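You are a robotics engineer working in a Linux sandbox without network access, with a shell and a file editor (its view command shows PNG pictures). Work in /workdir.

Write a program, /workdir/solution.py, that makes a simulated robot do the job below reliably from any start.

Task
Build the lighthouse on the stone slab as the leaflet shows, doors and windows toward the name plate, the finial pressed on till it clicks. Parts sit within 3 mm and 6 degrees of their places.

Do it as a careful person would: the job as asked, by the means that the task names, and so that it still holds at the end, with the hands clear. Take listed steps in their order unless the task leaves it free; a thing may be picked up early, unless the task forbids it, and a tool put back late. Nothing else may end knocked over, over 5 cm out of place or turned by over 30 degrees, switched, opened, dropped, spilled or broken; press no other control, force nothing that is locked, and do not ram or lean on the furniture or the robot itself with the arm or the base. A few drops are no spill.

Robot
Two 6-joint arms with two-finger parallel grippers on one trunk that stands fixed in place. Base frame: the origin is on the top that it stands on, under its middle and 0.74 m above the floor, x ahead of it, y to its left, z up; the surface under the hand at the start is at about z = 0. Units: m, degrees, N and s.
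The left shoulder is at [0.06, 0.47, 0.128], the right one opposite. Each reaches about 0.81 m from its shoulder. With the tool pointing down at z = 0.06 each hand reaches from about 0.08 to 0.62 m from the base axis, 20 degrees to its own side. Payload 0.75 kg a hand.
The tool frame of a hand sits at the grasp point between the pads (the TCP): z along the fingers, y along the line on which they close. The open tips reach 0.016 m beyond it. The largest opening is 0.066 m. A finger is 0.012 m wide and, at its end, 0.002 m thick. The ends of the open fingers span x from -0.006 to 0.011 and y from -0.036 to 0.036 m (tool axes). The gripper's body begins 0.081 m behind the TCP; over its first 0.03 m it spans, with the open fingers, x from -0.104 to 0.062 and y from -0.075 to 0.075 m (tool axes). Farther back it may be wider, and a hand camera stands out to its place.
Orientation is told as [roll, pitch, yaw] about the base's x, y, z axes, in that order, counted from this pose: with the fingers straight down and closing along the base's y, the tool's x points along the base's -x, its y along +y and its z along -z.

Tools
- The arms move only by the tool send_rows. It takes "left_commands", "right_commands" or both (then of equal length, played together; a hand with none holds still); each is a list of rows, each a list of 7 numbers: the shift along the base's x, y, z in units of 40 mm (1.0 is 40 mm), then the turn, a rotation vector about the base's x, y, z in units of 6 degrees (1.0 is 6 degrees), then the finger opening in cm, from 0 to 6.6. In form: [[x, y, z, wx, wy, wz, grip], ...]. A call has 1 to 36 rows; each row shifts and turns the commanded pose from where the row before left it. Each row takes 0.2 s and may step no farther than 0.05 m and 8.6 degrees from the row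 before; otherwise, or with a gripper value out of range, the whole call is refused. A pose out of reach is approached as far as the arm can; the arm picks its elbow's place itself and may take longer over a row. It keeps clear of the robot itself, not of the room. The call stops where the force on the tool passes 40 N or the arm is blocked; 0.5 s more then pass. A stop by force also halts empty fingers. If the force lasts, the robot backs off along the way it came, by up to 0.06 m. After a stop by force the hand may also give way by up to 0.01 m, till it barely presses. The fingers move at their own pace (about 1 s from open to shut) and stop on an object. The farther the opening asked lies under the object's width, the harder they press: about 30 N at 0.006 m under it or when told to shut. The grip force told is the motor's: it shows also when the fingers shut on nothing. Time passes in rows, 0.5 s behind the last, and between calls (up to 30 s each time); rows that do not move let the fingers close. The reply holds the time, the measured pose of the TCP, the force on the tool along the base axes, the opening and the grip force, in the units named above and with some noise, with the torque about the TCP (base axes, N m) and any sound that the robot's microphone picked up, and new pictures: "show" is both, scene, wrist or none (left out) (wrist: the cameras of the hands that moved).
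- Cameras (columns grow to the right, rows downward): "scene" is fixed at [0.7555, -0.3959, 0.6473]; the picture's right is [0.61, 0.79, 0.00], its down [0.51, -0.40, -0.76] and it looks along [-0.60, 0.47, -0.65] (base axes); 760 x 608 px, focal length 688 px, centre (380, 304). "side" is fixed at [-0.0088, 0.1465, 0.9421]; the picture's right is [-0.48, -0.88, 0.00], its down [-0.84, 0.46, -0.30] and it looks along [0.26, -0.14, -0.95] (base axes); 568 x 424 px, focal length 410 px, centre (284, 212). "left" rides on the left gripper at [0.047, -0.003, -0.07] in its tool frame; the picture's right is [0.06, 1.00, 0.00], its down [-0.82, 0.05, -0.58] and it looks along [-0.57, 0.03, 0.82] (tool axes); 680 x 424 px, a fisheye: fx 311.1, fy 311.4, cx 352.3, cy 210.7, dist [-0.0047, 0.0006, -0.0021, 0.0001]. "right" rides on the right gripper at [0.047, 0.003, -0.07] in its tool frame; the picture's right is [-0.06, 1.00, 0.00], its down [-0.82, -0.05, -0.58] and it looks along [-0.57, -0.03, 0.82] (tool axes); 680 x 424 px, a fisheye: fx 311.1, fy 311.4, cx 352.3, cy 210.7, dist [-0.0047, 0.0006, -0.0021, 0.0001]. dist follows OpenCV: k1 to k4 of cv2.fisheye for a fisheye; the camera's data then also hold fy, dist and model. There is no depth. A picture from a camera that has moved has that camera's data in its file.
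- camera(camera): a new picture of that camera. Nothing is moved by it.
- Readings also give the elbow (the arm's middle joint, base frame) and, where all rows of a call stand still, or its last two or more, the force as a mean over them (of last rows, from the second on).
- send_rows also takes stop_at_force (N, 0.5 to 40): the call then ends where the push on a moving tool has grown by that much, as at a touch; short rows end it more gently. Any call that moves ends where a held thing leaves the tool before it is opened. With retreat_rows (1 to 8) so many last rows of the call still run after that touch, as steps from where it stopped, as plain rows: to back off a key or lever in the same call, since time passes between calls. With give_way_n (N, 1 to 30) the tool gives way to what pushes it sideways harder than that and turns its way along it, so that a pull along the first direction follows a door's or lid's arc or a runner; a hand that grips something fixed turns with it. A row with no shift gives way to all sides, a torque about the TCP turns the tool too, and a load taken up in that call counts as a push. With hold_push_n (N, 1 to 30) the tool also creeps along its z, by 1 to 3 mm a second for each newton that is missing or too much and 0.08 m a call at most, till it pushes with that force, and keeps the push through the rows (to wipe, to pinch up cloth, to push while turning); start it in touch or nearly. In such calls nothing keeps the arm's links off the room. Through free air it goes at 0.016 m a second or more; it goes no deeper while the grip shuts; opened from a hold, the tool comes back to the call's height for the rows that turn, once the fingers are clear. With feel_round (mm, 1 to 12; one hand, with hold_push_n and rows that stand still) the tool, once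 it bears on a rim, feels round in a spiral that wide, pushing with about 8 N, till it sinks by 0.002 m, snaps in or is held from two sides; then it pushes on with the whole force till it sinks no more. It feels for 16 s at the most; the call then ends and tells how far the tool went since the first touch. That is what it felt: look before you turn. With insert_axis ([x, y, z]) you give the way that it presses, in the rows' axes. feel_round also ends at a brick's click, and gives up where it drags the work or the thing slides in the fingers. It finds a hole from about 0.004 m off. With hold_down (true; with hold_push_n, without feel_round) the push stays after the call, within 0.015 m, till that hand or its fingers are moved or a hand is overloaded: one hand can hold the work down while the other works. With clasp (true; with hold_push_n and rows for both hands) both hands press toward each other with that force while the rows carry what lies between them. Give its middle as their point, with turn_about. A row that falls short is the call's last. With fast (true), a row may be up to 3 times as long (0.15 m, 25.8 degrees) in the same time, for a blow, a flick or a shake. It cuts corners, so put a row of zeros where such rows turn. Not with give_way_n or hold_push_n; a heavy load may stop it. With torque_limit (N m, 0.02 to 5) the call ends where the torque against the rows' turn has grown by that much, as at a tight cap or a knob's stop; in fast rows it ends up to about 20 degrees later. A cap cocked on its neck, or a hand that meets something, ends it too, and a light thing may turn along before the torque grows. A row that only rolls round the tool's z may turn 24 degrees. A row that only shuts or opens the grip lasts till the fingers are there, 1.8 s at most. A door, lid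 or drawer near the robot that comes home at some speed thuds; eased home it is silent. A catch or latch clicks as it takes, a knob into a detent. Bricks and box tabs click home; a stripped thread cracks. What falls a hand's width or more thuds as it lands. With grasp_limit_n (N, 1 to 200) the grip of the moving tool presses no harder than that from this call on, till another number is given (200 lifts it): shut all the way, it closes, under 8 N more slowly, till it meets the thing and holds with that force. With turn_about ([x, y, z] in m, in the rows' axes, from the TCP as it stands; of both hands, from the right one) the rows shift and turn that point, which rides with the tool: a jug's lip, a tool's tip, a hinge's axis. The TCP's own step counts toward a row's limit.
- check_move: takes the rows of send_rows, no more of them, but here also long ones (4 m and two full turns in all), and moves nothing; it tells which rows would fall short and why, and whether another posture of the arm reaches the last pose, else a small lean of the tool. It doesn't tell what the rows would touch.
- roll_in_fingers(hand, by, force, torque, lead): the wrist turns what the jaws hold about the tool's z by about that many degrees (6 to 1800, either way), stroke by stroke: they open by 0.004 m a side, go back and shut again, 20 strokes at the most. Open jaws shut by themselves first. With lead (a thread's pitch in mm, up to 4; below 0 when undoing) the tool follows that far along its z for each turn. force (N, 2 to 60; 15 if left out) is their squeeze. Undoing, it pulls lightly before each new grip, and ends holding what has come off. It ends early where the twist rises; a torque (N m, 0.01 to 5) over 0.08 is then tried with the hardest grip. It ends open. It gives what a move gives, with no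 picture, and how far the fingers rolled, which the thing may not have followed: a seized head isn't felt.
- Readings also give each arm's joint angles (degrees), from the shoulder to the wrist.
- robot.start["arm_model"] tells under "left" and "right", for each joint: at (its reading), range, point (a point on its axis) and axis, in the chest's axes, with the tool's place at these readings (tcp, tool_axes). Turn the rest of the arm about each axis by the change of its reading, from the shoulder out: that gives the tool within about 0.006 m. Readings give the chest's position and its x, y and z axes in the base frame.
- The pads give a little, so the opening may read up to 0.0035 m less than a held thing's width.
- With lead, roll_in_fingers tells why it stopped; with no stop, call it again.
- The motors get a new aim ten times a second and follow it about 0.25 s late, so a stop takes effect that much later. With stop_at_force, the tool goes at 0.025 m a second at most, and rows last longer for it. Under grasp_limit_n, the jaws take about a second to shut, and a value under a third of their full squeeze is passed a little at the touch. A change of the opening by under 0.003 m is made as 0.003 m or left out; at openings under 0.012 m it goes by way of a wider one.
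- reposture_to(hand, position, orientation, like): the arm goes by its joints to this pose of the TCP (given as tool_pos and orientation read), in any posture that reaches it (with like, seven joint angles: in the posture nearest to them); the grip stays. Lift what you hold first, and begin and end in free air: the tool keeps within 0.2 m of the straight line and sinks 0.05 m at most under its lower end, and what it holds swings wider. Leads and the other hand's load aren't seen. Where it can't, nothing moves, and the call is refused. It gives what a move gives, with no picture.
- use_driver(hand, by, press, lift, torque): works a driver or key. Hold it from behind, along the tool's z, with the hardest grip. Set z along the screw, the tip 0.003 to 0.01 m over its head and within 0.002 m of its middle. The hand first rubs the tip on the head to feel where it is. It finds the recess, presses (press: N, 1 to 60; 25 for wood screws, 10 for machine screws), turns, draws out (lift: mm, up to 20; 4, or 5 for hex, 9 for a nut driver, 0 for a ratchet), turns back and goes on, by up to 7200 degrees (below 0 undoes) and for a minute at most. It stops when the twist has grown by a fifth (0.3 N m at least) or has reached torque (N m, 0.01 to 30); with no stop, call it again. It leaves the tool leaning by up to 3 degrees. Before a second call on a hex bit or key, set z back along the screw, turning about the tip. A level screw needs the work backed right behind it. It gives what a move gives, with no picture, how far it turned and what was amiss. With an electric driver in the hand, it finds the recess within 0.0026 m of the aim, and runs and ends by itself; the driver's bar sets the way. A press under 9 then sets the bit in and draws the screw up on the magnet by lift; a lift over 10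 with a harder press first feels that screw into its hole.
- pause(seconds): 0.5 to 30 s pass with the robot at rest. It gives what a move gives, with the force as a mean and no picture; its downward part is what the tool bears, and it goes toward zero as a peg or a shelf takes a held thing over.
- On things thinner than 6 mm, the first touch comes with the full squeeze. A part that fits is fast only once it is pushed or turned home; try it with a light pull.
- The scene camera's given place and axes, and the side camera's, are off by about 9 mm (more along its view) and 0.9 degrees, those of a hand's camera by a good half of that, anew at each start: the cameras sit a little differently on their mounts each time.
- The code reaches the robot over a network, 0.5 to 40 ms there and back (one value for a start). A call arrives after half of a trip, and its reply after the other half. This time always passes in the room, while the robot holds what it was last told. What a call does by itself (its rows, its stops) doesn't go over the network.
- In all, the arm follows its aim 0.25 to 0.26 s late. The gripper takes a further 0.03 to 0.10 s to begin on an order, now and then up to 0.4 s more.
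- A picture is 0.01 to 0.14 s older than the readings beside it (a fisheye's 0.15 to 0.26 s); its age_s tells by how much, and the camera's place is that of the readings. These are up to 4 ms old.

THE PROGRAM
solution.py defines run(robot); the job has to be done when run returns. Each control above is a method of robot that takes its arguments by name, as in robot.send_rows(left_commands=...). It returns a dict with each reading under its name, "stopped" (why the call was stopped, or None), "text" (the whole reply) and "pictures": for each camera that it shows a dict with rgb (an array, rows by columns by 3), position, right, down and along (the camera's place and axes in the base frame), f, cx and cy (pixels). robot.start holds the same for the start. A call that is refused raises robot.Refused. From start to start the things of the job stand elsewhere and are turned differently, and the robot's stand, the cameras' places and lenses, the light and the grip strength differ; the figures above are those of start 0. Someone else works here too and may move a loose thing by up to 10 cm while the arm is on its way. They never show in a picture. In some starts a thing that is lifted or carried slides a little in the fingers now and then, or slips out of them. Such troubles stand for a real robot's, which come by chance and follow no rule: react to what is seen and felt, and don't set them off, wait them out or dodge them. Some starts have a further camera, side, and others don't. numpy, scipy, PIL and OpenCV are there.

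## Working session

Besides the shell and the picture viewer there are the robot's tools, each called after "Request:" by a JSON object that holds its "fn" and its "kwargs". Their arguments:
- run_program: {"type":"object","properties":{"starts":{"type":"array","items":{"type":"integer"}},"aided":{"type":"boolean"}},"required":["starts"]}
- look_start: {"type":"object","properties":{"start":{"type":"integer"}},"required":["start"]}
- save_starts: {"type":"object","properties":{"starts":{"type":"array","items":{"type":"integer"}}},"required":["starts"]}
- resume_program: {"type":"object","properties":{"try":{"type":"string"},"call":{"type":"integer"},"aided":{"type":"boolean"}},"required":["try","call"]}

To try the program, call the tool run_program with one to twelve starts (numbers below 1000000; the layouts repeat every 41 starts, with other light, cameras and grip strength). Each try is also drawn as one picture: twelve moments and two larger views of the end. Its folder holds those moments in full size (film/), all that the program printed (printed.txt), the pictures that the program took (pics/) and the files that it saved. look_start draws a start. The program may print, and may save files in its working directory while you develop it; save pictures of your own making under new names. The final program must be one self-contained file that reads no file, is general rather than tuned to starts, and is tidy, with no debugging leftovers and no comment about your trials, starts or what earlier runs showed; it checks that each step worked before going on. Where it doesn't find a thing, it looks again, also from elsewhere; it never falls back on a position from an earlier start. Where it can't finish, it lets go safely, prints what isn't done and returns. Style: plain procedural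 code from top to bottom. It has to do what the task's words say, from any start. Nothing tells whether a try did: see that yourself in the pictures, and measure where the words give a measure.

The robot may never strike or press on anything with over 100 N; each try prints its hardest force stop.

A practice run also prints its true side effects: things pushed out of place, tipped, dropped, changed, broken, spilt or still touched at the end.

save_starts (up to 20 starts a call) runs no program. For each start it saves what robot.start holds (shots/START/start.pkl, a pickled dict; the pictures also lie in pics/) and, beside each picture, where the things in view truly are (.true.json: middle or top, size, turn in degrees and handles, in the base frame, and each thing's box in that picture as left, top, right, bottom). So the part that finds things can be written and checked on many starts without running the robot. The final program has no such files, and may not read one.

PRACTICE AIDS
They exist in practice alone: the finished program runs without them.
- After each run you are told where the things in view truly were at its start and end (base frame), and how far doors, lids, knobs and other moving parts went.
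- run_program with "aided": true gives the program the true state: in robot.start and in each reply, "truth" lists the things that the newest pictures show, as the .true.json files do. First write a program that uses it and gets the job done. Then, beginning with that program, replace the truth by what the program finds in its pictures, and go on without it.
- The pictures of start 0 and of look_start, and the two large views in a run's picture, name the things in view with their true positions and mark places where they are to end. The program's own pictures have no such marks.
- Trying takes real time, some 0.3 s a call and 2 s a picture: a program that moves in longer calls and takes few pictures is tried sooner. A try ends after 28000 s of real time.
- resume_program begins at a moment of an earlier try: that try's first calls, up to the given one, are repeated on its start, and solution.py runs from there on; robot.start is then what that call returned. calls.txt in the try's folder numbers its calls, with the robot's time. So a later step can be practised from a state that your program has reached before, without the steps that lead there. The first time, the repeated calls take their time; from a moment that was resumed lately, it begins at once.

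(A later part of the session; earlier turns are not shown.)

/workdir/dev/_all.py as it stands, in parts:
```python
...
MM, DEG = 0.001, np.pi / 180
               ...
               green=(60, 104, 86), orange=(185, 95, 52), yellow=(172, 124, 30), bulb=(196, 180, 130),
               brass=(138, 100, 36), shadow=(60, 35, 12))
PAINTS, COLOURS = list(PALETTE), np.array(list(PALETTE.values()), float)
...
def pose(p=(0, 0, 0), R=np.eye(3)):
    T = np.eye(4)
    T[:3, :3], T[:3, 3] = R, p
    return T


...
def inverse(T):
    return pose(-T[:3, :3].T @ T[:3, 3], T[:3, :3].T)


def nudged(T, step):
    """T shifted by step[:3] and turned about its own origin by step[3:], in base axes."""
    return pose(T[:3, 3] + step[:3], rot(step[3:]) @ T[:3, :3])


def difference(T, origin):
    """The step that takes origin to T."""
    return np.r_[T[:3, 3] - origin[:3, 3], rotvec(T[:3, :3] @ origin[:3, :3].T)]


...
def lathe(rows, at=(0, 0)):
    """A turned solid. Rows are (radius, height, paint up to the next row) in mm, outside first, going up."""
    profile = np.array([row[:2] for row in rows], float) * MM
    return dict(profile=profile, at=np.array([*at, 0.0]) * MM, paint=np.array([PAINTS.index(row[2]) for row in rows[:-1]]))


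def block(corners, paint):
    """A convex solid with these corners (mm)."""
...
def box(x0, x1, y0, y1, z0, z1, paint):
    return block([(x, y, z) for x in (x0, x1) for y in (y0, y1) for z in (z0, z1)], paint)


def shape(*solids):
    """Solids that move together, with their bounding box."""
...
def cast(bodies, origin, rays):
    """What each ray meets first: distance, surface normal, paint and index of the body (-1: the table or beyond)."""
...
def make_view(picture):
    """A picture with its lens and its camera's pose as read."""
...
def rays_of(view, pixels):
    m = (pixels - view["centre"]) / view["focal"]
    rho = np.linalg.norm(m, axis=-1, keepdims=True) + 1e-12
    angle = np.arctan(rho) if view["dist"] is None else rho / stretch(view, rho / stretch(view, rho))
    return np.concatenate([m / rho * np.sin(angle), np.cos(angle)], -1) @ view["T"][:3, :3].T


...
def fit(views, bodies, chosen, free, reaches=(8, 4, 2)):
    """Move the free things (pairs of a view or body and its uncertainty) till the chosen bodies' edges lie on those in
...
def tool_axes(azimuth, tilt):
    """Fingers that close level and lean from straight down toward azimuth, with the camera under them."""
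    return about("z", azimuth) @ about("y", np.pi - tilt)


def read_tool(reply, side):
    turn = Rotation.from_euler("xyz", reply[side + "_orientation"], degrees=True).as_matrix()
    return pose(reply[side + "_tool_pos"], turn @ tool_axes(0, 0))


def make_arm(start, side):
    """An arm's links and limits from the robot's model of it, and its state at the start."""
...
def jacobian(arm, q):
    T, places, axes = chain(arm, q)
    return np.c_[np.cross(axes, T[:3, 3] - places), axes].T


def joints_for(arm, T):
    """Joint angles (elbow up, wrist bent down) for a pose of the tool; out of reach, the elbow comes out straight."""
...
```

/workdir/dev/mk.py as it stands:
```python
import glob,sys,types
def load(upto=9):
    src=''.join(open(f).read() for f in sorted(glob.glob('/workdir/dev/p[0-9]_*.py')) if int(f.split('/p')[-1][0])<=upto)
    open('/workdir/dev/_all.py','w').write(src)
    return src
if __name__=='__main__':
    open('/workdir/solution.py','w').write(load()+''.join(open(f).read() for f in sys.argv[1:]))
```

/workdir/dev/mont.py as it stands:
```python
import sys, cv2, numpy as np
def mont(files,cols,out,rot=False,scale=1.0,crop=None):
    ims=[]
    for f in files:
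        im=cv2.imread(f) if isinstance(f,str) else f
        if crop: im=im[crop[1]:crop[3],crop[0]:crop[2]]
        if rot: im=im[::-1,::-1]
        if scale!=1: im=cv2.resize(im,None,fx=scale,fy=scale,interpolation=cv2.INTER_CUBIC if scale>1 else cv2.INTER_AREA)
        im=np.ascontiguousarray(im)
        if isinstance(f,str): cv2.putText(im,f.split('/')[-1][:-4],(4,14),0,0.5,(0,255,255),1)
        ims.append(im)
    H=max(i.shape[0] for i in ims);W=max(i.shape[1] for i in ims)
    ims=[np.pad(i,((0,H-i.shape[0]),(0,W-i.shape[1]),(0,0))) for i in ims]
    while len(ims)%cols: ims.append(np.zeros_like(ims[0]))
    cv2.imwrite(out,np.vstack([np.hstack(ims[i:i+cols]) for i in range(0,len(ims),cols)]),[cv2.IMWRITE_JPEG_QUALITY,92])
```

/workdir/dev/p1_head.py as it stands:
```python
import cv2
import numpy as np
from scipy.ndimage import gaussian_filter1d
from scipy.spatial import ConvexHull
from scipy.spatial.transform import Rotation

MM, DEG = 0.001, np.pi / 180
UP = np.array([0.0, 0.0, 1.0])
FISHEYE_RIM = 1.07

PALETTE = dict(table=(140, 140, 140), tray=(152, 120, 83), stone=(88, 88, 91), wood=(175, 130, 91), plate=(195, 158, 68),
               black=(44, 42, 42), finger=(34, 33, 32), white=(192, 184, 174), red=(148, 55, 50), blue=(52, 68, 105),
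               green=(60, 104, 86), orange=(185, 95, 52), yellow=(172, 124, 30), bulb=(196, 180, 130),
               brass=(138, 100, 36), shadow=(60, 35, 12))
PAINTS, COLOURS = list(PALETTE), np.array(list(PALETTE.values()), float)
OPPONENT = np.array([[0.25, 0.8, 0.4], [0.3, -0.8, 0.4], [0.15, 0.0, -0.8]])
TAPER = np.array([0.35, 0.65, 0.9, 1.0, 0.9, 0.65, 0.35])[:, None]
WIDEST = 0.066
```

View /workdir/v/a.jpg

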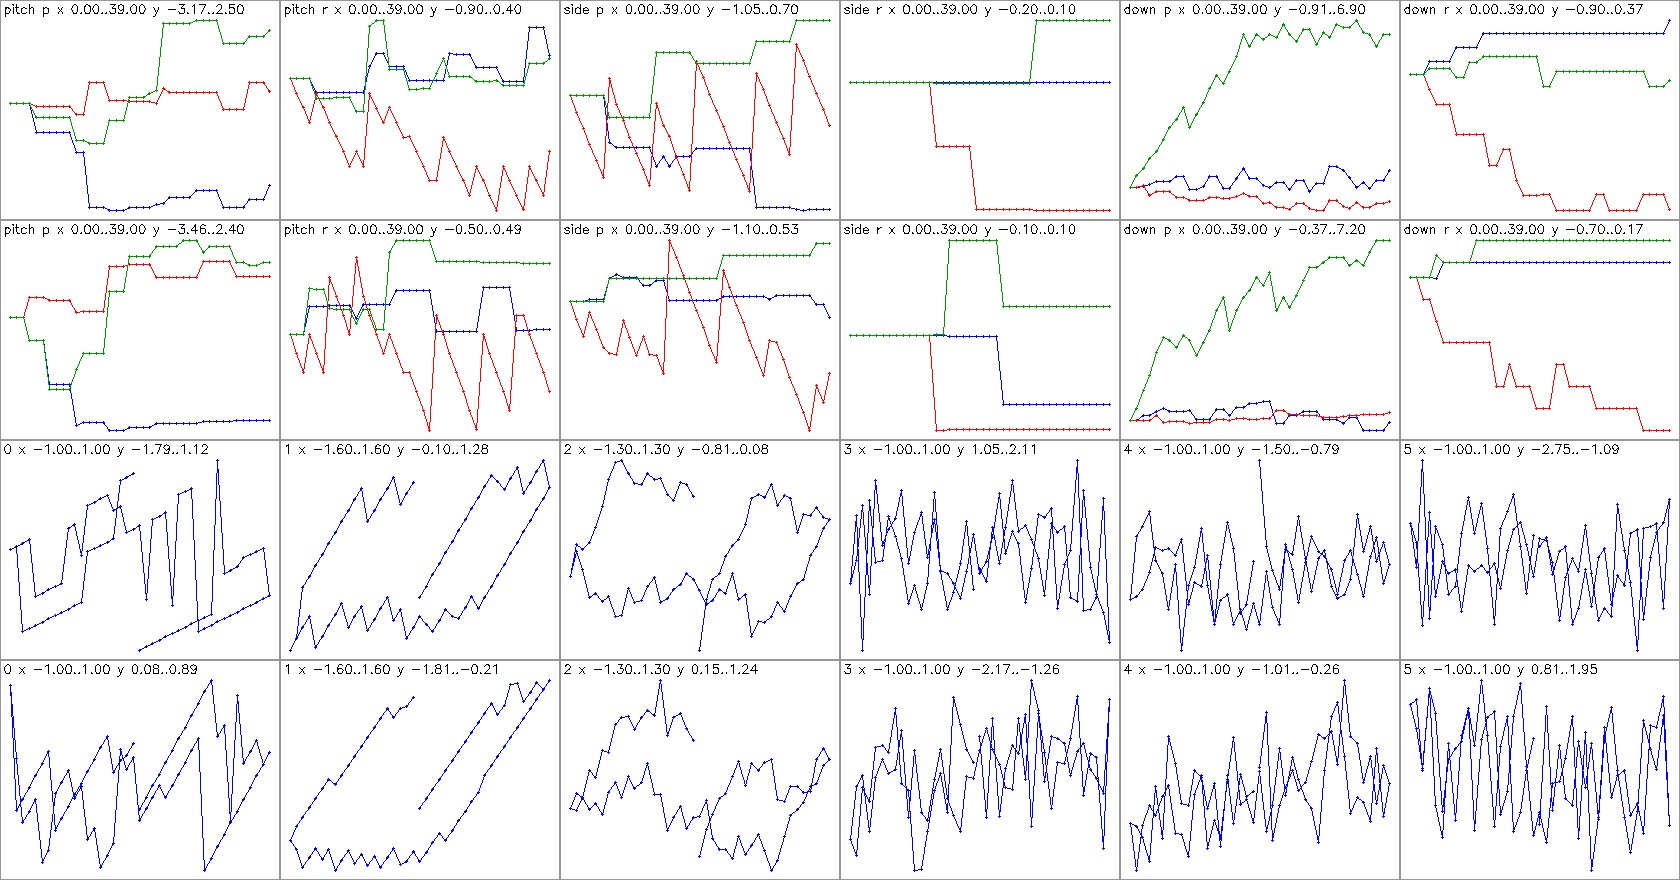

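```bash
cd /workdir; export OMP_NUM_THREADS=1; cat > dev/x_servo.py <<'E'


import pickle
def rows_to(arm, T, g=6.6, n=1):
    d=difference(T,arm['command']); n=int(max(n,np.ceil(np.linalg.norm(d[:3])/.03),np.ceil(np.linalg.norm(d[3:])/DEG/7)))
    arm['command']=T
    return [[*map(float,d[:3]/n/.04),*map(float,d[3:]/n/DEG/6),g]]*n
def run(robot):
    arms={s:make_arm(robot.start,s) for s in('left','right')}; LOG=[]
    def go(Q,n=1):
        R={s:rows_to(a,Q[s],n=n) for s,a in arms.items()}; n=max(map(len,R.values()))
        r=robot.send_rows(**{s+'_commands':v+[[0,0,0,0,0,0,6.6]]*(n-len(v)) for s,v in R.items()},show='none')
        for s,a in arms.items(): a['tool']=read_tool(r,s); a['q']=joints_for(a,a['tool'])
    T0=dict(left=pose((.3,.08,.15),tool_axes(-60*DEG,25*DEG)),right=pose((.3,0.0,.25),tool_axes(60*DEG,45*DEG)))
    T0['left'][0,3]=.2; T0['left'][1,3]=.15
    go(T0); rng=np.random.default_rng(1); B=np.array([.12,.65,.3,.1,.1,.1])*DEG
    for rep in range(8):
      for mode in 'ABCD':
        G={s:pose(np.r_[rng.uniform(-.003,.003,2),0])@T for s,T in T0.items()}
        go({s:pose((0,0,.03))@T for s,T in T0.items()}); 
        q0={s:a['q'] for s,a in arms.items()}
        go({s:pose((0,0,0))@T for s,T in T0.items()},n=4)
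        for s,a in arms.items(): a['s']=np.clip((a['q']-q0[s])/B,-1,1)
        for it in range(9):
            C={}
            for s,a in arms.items():
                d=difference(G[s],a['tool']); LOG.append((mode,rep,it,s,d))
                if mode=='A': C[s]=nudged(a['command'],d*[1,1,1,0,0,0])
                if mode=='B': C[s]=nudged(a['command'],d*[1,1,0,0,0,0]+[0,0,-.001,0,0,0])
                if mode in'CD':
                    if mode=='D': d[2]=-.001
                    d[3:]=0
                    J=jacobian(a,a['q']); e=np.linalg.solve(J,d); lever=np.linalg.norm(J[:2],axis=0)
                    want=np.where(np.abs(e)*lever>.0003,np.sign(e),a['s']); step=e+B*(want-a['s'])*.8
                    a['step']=step; a['q0']=a['q']; C[s]=nudged(a['command'],J@step)
            go(C)
            if mode in'CD':
                for a in arms.values():
                    m=a['q']-a['q0']; a['s']=np.clip(a['s']+(a['step']-m)/B,-1,1)
    pickle.dump((LOG,arms),open('log.pkl','wb'))
    np.set_printoptions(precision=2,suppress=True,linewidth=200)
    for s in arms:
        for mode in 'ABCD':
            E=np.array([[np.hypot(*d[:2])*1e3 for m,r,i,h,d in LOG if m==mode and h==s and r==rep] for rep in range(8)])
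            print(s,mode,np.sqrt((E**2).mean(0)),'first<.5',[int(np.argmax(np.r_[e,0]<.5)) for e in E])
E
python3 dev/mk.py dev/x_servo.py
```

```text
(no output)
```

Request:
{"fn": "run_program", "kwargs": {"starts": [1,5], "aided": true}}

```text
start 1: the program ran to its end; ended at 283 s after 353 calls; force stops 0; side effects: none; picture: runs/010_start1/film.png
truly, at the start (base frame, m): stone slab middle [0.313, 0.057, 0.023], turned -83.0 degrees; door drum middle [0.372, 0.335, 0.027], turned -88.0 degrees; wide red drum middle [0.27, 0.237, 0.027], turned -88.0 degrees; window drum middle [0.267, 0.332, 0.027], turned -88.0 degrees; narrow red drum middle [0.375, 0.24, 0.027], turned -88.0 degrees; black gallery middle [0.38, -0.124, 0.017], turned -93.0 degrees; yellow lamp middle [0.385, -0.187, 0.019], turned -93.0 degrees; clear lantern middle [0.377, -0.242, 0.023], turned -93.0 degrees; green dome middle [0.313, -0.118, 0.022], turned -93.0 degrees; white cottage middle [0.25, -0.125, 0.021], turned -93.0 degrees; red roof middle [0.245, -0.219, 0.021], turned -93.0 degrees; orange life ring middle [0.312, -0.238, 0.01], turned -93.0 degrees; brass finial middle [0.32, -0.178, 0.016], turned -93.0 degrees; lantern tray middle [0.315, -0.178, 0.008], turned -93.0 degrees; tower tray middle [0.323, 0.284, 0.008], turned -88.0 degrees; lighthouse leaflet middle [0.588, 0.121, 0.133], turned -81.0 degrees
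truly, at the end (base frame, m): stone slab middle [0.313, 0.057, 0.023], turned -83.0 degrees; door drum middle [0.372, 0.335, 0.027], turned -88.0 degrees; wide red drum middle [0.27, 0.237, 0.027], turned -88.0 degrees; window drum middle [0.267, 0.332, 0.027], turned -88.0 degrees; narrow red drum middle [0.375, 0.24, 0.027], turned -88.0 degrees; black gallery middle [0.38, -0.124, 0.017], turned -93.0 degrees; yellow lamp middle [0.385, -0.187, 0.019], turned -93.0 degrees; clear lantern middle [0.377, -0.242, 0.023], turned -93.0 degrees; green dome middle [0.313, -0.118, 0.022], turned -93.0 degrees; white cottage middle [0.25, -0.125, 0.021], turned -93.0 degrees; red roof middle [0.245, -0.219, 0.021], turned -93.0 degrees; orange life ring middle [0.312, -0.238, 0.01], turned -93.0 degrees; brass finial middle [0.32, -0.178, 0.016], turned -93.0 degrees; tower tray middle [0.323, 0.284, 0.008], turned -88.0 degrees; lantern tray middle [0.315, -0.178, 0.008], turned -93.0 degrees; lighthouse leaflet middle [0.588, 0.121, 0.133], turned -81.0 degrees
left A [2.53 0.93 0.38 0.38 0.89 0.92 0.6  0.99 0.89] first<.5 [1, 2, 2, 1, 2, 2, 5, 5]
left B [3.41 2.15 1.08 0.51 0.89 1.38 1.26 0.4  0.47] first<.5 [5, 3, 2, 3, 2, 6, 3, 3]
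left C [3.54 0.96 0.7  0.79 0.97 0.76 0.62 0.76 0.95] first<.5 [6, 4, 3, 1, 1, 4, 2, 1]
left D [3.85 1.4  0.82 1.59 0.94 0.58 0.51 0.65 0.51] first<.5 [1, 3, 2, 7, 2, 8, 5, 6]
right A [2.98 1.31 1.01 0.81 0.71 0.8  0.62 0.7  0.56] first<.5 [2, 9, 3, 2, 2, 6, 5, 7]
right B [3.47 1.7  0.49 0.45 0.66 0.71 0.66 0.53 0.63] first<.5 [3, 6, 2, 2, 6, 2, 1, 2]
right C [3.33 1.47 1.07 0.79 0.9  0.78 0.81 0.87 0.88] first<.5 [1, 9, 9, 4, 8, 3, 9, 3]
right D [3.25 1.39 0.77 0.92 0.77 0.67 0.86 0.86 0.9 ] first<.5 [5, 9, 1, 2, 1, 3, 8, 4]

start 5: the program ran to its end; ended at 291 s after 353 calls; force stops 0; side effects: none; picture: runs/010_start5/film.png
truly, at the start (base frame, m): stone slab middle [0.289, 0.059, 0.023], turned 176.0 degrees; door drum middle [0.357, 0.341, 0.027], turned -97.0 degrees; wide red drum middle [0.241, 0.26, 0.027], turned -97.0 degrees; window drum middle [0.253, 0.354, 0.027], turned -97.0 degrees; narrow red drum middle [0.345, 0.247, 0.027], turned -97.0 degrees; black gallery middle [0.381, -0.126, 0.017], turned -88.0 degrees; yellow lamp middle [0.391, -0.189, 0.019], turned -88.0 degrees; clear lantern middle [0.388, -0.244, 0.023], turned -88.0 degrees; green dome middle [0.314, -0.126, 0.022], turned -88.0 degrees; white cottage middle [0.251, -0.138, 0.021], turned -88.0 degrees; red roof middle [0.254, -0.233, 0.021], turned -88.0 degrees; orange life ring middle [0.323, -0.246, 0.01], turned -88.0 degrees; brass finial middle [0.326, -0.186, 0.016], turned -88.0 degrees; lantern tray middle [0.321, -0.186, 0.008], turned -88.0 degrees; lighthouse leaflet middle [0.593, 0.074, 0.133], turned -88.0 degrees; tower tray middle [0.301, 0.297, 0.008], turned -97.0 degrees
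truly, at the end (base frame, m): stone slab middle [0.289, 0.059, 0.023], turned 176.0 degrees; door drum middle [0.357, 0.341, 0.027], turned -97.0 degrees; wide red drum middle [0.241, 0.26, 0.027], turned -97.0 degrees; window drum middle [0.253, 0.354, 0.027], turned -97.0 degrees; narrow red drum middle [0.345, 0.247, 0.027], turned -97.0 degrees; black gallery middle [0.381, -0.126, 0.017], turned -88.0 degrees; yellow lamp middle [0.391, -0.189, 0.019], turned -88.0 degrees; clear lantern middle [0.388, -0.244, 0.023], turned -88.0 degrees; green dome middle [0.314, -0.126, 0.022], turned -88.0 degrees; white cottage middle [0.251, -0.138, 0.021], turned -88.0 degrees; red roof middle [0.254, -0.233, 0.021], turned -88.0 degrees; orange life ring middle [0.323, -0.246, 0.01], turned -88.0 degrees; brass finial middle [0.326, -0.186, 0.016], turned -88.0 degrees; tower tray middle [0.301, 0.297, 0.008], turned -97.0 degrees; lantern tray middle [0.321, -0.186, 0.008], turned -88.0 degrees; lighthouse leaflet middle [0.593, 0.074, 0.133], turned -88.0 degrees
left A [2.82 1.01 0.76 0.99 1.2  0.96 0.81 1.   0.91] first<.5 [2, 2, 0, 9, 2, 9, 1, 1]
left B [3.71 2.02 0.84 0.84 1.14 1.3  0.82 0.78 0.74] first<.5 [2, 2, 9, 4, 2, 7, 3, 2]
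left C [3.76 0.94 1.03 1.02 1.08 1.16 1.11 0.86 0.75] first<.5 [4, 3, 8, 1, 9, 9, 1, 9]
left D [3.21 1.31 0.73 0.97 0.81 0.68 0.57 0.59 0.71] first<.5 [3, 1, 2, 9, 9, 7, 2, 5]
right A [3.05 1.56 1.14 0.95 0.87 0.79 1.02 0.84 0.67] first<.5 [9, 9, 4, 2, 5, 3, 9, 4]
right B [3.4  1.69 0.88 0.78 0.72 0.82 0.67 0.9  0.62] first<.5 [5, 3, 6, 4, 3, 9, 1, 2]
right C [3.08 1.34 1.52 0.96 0.81 1.05 0.98 0.96 0.7 ] first<.5 [1, 4, 4, 1, 8, 1, 7, 9]
right D [3.17 1.46 0.94 1.08 0.89 0.76 0.78 0.94 0.61] first<.5 [6, 5, 8, 4, 5, 2, 6, 2]
```

```bash
cd /workdir; export OMP_NUM_THREADS=1; python3 - <<'E'
import sys; sys.path.insert(0,'dev')
from mont import mont; import pickle
L=pickle.load(open('runs/007_start7/log.pkl','rb'))
ims=[e['r']['pictures']['left']['rgb'][...,::-1].copy() for e in L[1:] if e.get('tag') in('g6.6','g3.5','g2','g0') and e['h']=='left']
mont(ims,2,'v/a.jpg')
E
```

```text
(no output)
```

View /workdir/v/a.jpg

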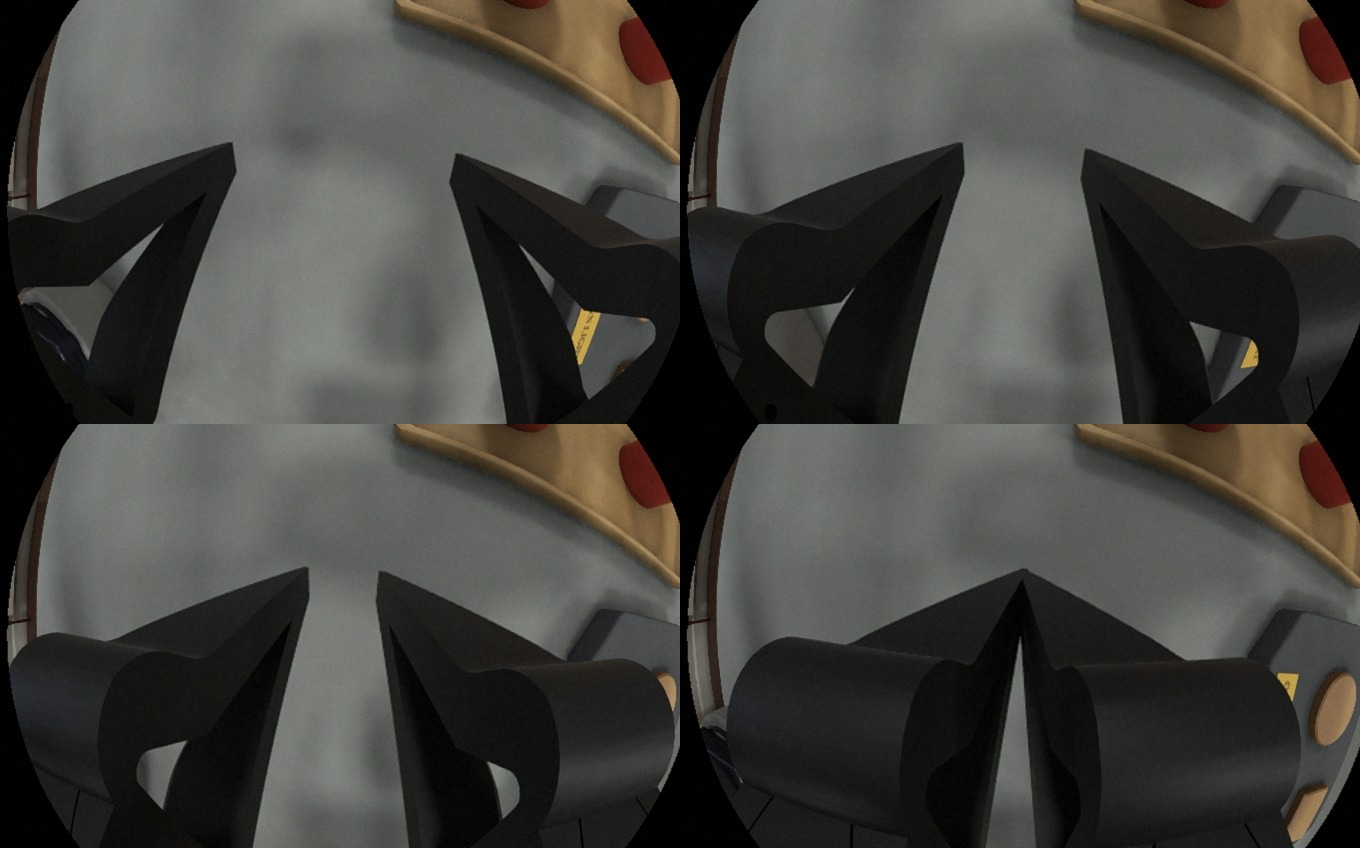

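```bash
cd /workdir; export OMP_NUM_THREADS=1; cp dev/_all.py dev/old_all.py; cat > dev/p4_models.py <<'E'


# ---------------------------------------------------------------- the kit (mm; each thing's origin is under its middle)

def walls(x, y, thickness, height, paint):
    return ([box(-x, x, *sorted((s * y, s * (y - thickness))), 0, height, paint) for s in (-1, 1)]
            + [box(*sorted((s * x, s * (x - thickness))), thickness - y, y - thickness, 0, height, paint) for s in (-1, 1)])


def hoop(inner, outer, low, high, paint):
    return lathe([(r, z, paint) for r, z in ((inner, low), (outer, low), (outer, high), (inner, high), (inner, low))])


def drum(radius, spigot, paint, pane=None):
    solids = [lathe([(0, 0, paint), (radius, 0, paint), (radius - 1.7, 36.2, paint), (spigot, 36.2, "wood"),
                     (spigot, 43.4, "wood"), (spigot - 0.6, 44, "wood"), (0, 44, "wood")])]
    if pane:
        half, low, high, proud = pane
        solids.append(block([(x, y - radius + z / 18, z) for x in (-half, half) for y in (-proud, 2) for z in (low, high)], "blue"))
    return shape(*solids)


SLAB_RIM = ((-89.7, 29), (-57, 59.3), (68.3, 59.3), (89.5, 39.2), (89.5, -36.2), (67.1, -59.5), (-61.6, -59.5), (-89.7, -39.4))
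ROUND_PAD, SQUARE_PAD, BOLLARD = (-37, 8), (45, 22), (48, -36)
TRAY_FLOOR = 5
TRAY = shape(box(-104, 104, -111, 111, 0, TRAY_FLOOR, "tray"), *walls(104.9, 112.2, 4.1, 15.1, "tray"))
SHAPES = {
    "slab": shape(block([(x, y, z) for x, y in SLAB_RIM for z in (0, 24)], "stone"), box(-57, 13, -54, -36, 24, 24.3, "plate"),
                  block([(SQUARE_PAD[0] + a * (23.6 - c), SQUARE_PAD[1] + b * (15.5 - c), z) for a in (-1, 1) for b in (-1, 1)
                         for c, z in ((0, 24), (0, 31), (0.4, 31.4))], "wood"),
                  lathe([(23, 24, "wood"), (23, 30.9, "wood"), (22.5, 31.4, "wood"), (0, 31.4, "wood")], ROUND_PAD),
                  lathe([(4.8, 24, "black"), (4.8, 44.8, "black"), (3.6, 46, "black"), (0, 46, "black")], BOLLARD)),
    "left tray": TRAY,
    "right tray": TRAY,
    "leaflet": shape(block([(x, y, z) for x in (-210, 210) for y, z in ((-96, 0), (96, 0), (96, 265))], "paper")),
    "cottage": shape(*walls(28, 20, 4, 32, "white"), box(-5, 5, -20.2, -19, 0.5, 22, "blue"),
                     *[box(x - 5, x + 5, -20.2, -19, 12, 22, "blue") for x in (-17, 17)]),
    "roof": shape(block([(x, y, z) for x in (-29.9, 29.9) for y, z in ((-23, 7.8), (-23, 14.9), (0, 30.9), (23, 14.9), (23, 7.8))], "red"),
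                  box(-23.5, 23.5, -15.5, 15.5, 0, 7.8, "red")),
    "life ring": shape(lathe([(5.2, 0, "orange"), (12.7, 0, "orange"), (14.5, 1.8, "orange"), (14.5, 8, "orange"), (12.7, 9.8, "orange"),
                              (6.1, 9.8, "orange"), (5.2, 8.8, "shadow"), (5.2, 0, "shadow")])),
    "door drum": drum(28.8, 20.9, "white", (6.4, 2, 24.4, 0.6)),
    "wide red drum": drum(26.7, 19, "red"),
    "window drum": drum(24.8, 16.9, "white", (4.8, 13.2, 27.4, 1.1)),
    "narrow red drum": drum(22.7, 14.9, "red"),
    "gallery": shape(lathe([(0, 0, "black"), (27.9, 0, "black"), (27.9, 12.7, "black"), (14.1, 12.7, "brass"), (14.1, 20.8, "brass"),
                            (10, 20.8, "brass"), (9.2, 19.9, "shadow"), (9.2, 12.7, "black"), (0, 12.7, "black")]),
                     hoop(26, 27.9, 21.1, 22.7, "black")),
    "lamp": shape(lathe([(0, 0, "yellow"), (8.8, 0, "yellow"), (8.8, 19.5, "yellow"), (7.3, 19.5, "bulb"), (7, 24.2, "bulb"),
                         (4.1, 26.9, "bulb"), (0, 26.9, "bulb")])),
    "lantern": shape(hoop(17, 18.2, 0, 1.2, "brass"), hoop(17, 18.2, 34.3, 35.5, "brass")),
    "dome": shape(lathe([(0, 0, "green"), (13, 0, "green"), (13, 7.1, "green"), (20.9, 7.1, "green"), (20.9, 14.9, "green"), (6.4, 26.6, "green"),
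                         (2.85, 26.6, "brass"), (2.85, 32.3, "brass"), (2, 33.1, "brass"), (0, 33.1, "brass")])),
    "finial": shape(lathe([(0, 0, "brass"), (7, 0, "brass"), (7, 14.7, "brass"), (4.9, 19.4, "brass"), (2.3, 21, "brass"), (0, 21, "brass")])),
}

FINGER = shape(block([(-2.1, 0, 15.8), (7.9, 0, 15.8), (-2.1, 1.55, 15.8), (7.9, 1.55, 15.8)]
                     + [(x, y, -25) for x in (-16.2, 16.1) for y in (3.7, 19.2)], "finger"))
KNUCKLE = shape(block([(x, y, -25) for x in (-17, 17) for y in (3, 20)] + [(x, y, -50) for x in (-27, 22) for y in (5, 29)], "finger"),
                block([(x, y, z) for x, z in ((19, -42), (27, -45), (31, -52), (28, -62), (-28, -62), (-28, -48)) for y in (4.5, 31)], "finger"),
                box(-24, 24, 2, 31, -80, -62, "finger"))


def fingers(tool, width):
    """Both fingers of a hand as bodies; their thick ends only mask what is behind them."""
    sides = [tool @ pose((0, s * width / 2, 0), np.diag([1, s, 1])) for s in (-1, 1)]
    return [dict(shape=FINGER, T=T) for T in sides] + [dict(shape=KNUCKLE, T=T, mask=True) for T in sides]
E
sed -i 's/shadow=(60, 35, 12))/shadow=(60, 35, 12), paper=(190, 172, 160))/' dev/p1_head.py
cat > dev/t_mask.py <<'E'
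import sys; sys.path.insert(0,'dev'); import mk; mk.load()
from viz import *; from mont import mont; import pickle
L=pickle.load(open('runs/007_start7/log.pkl','rb')); ims=[]
for e in L[1:]:
  if e.get('tag') in('g6.6','g3.5','g2','g0') and e['h']=='left':
    r=e['r']; v=make_view(r['pictures']['left']); T=read_tool(r,'left'); B=fingers(T,r['left_grip_width'])
    if e['tag']=='g6.6':
        print(fit([v],B,B[:2],[(v,[.005]*3+[.007]*3)],(30,20,10,5,3,2))); M=inverse(T)@v['T']; print(M)
    v['T']=T@M
    g=np.stack(np.meshgrid(np.arange(680.),np.arange(424.)),-1); idx=cast(B,v['T'][:3,3],rays_of(v,g.reshape(-1,2)))[3].reshape(424,680)
    im=(255*(v['rgb'][...,::-1]/255)**.6).astype(np.uint8); im[cv2.Canny(((idx+1)*50).astype(np.uint8),10,20)>0]=(0,255,0); ims.append(im)
mont(ims,2,'v/a.jpg')
E
python3 dev/t_mask.py
```

```text
[(np.float64(0.7767268328561723), 86), (np.float64(0.775739993271281), 87)]
[[ 5.65816156e-02 -8.19477971e-01 -5.70310771e-01  4.19424168e-02]
 [ 9.98397914e-01  4.66448408e-02  3.20291119e-02  5.36328652e-04]
 [ 3.54903494e-04 -5.71209343e-01  8.20804338e-01 -6.57741636e-02]
 [ 0.00000000e+00  0.00000000e+00  0.00000000e+00  1.00000000e+00]]
```

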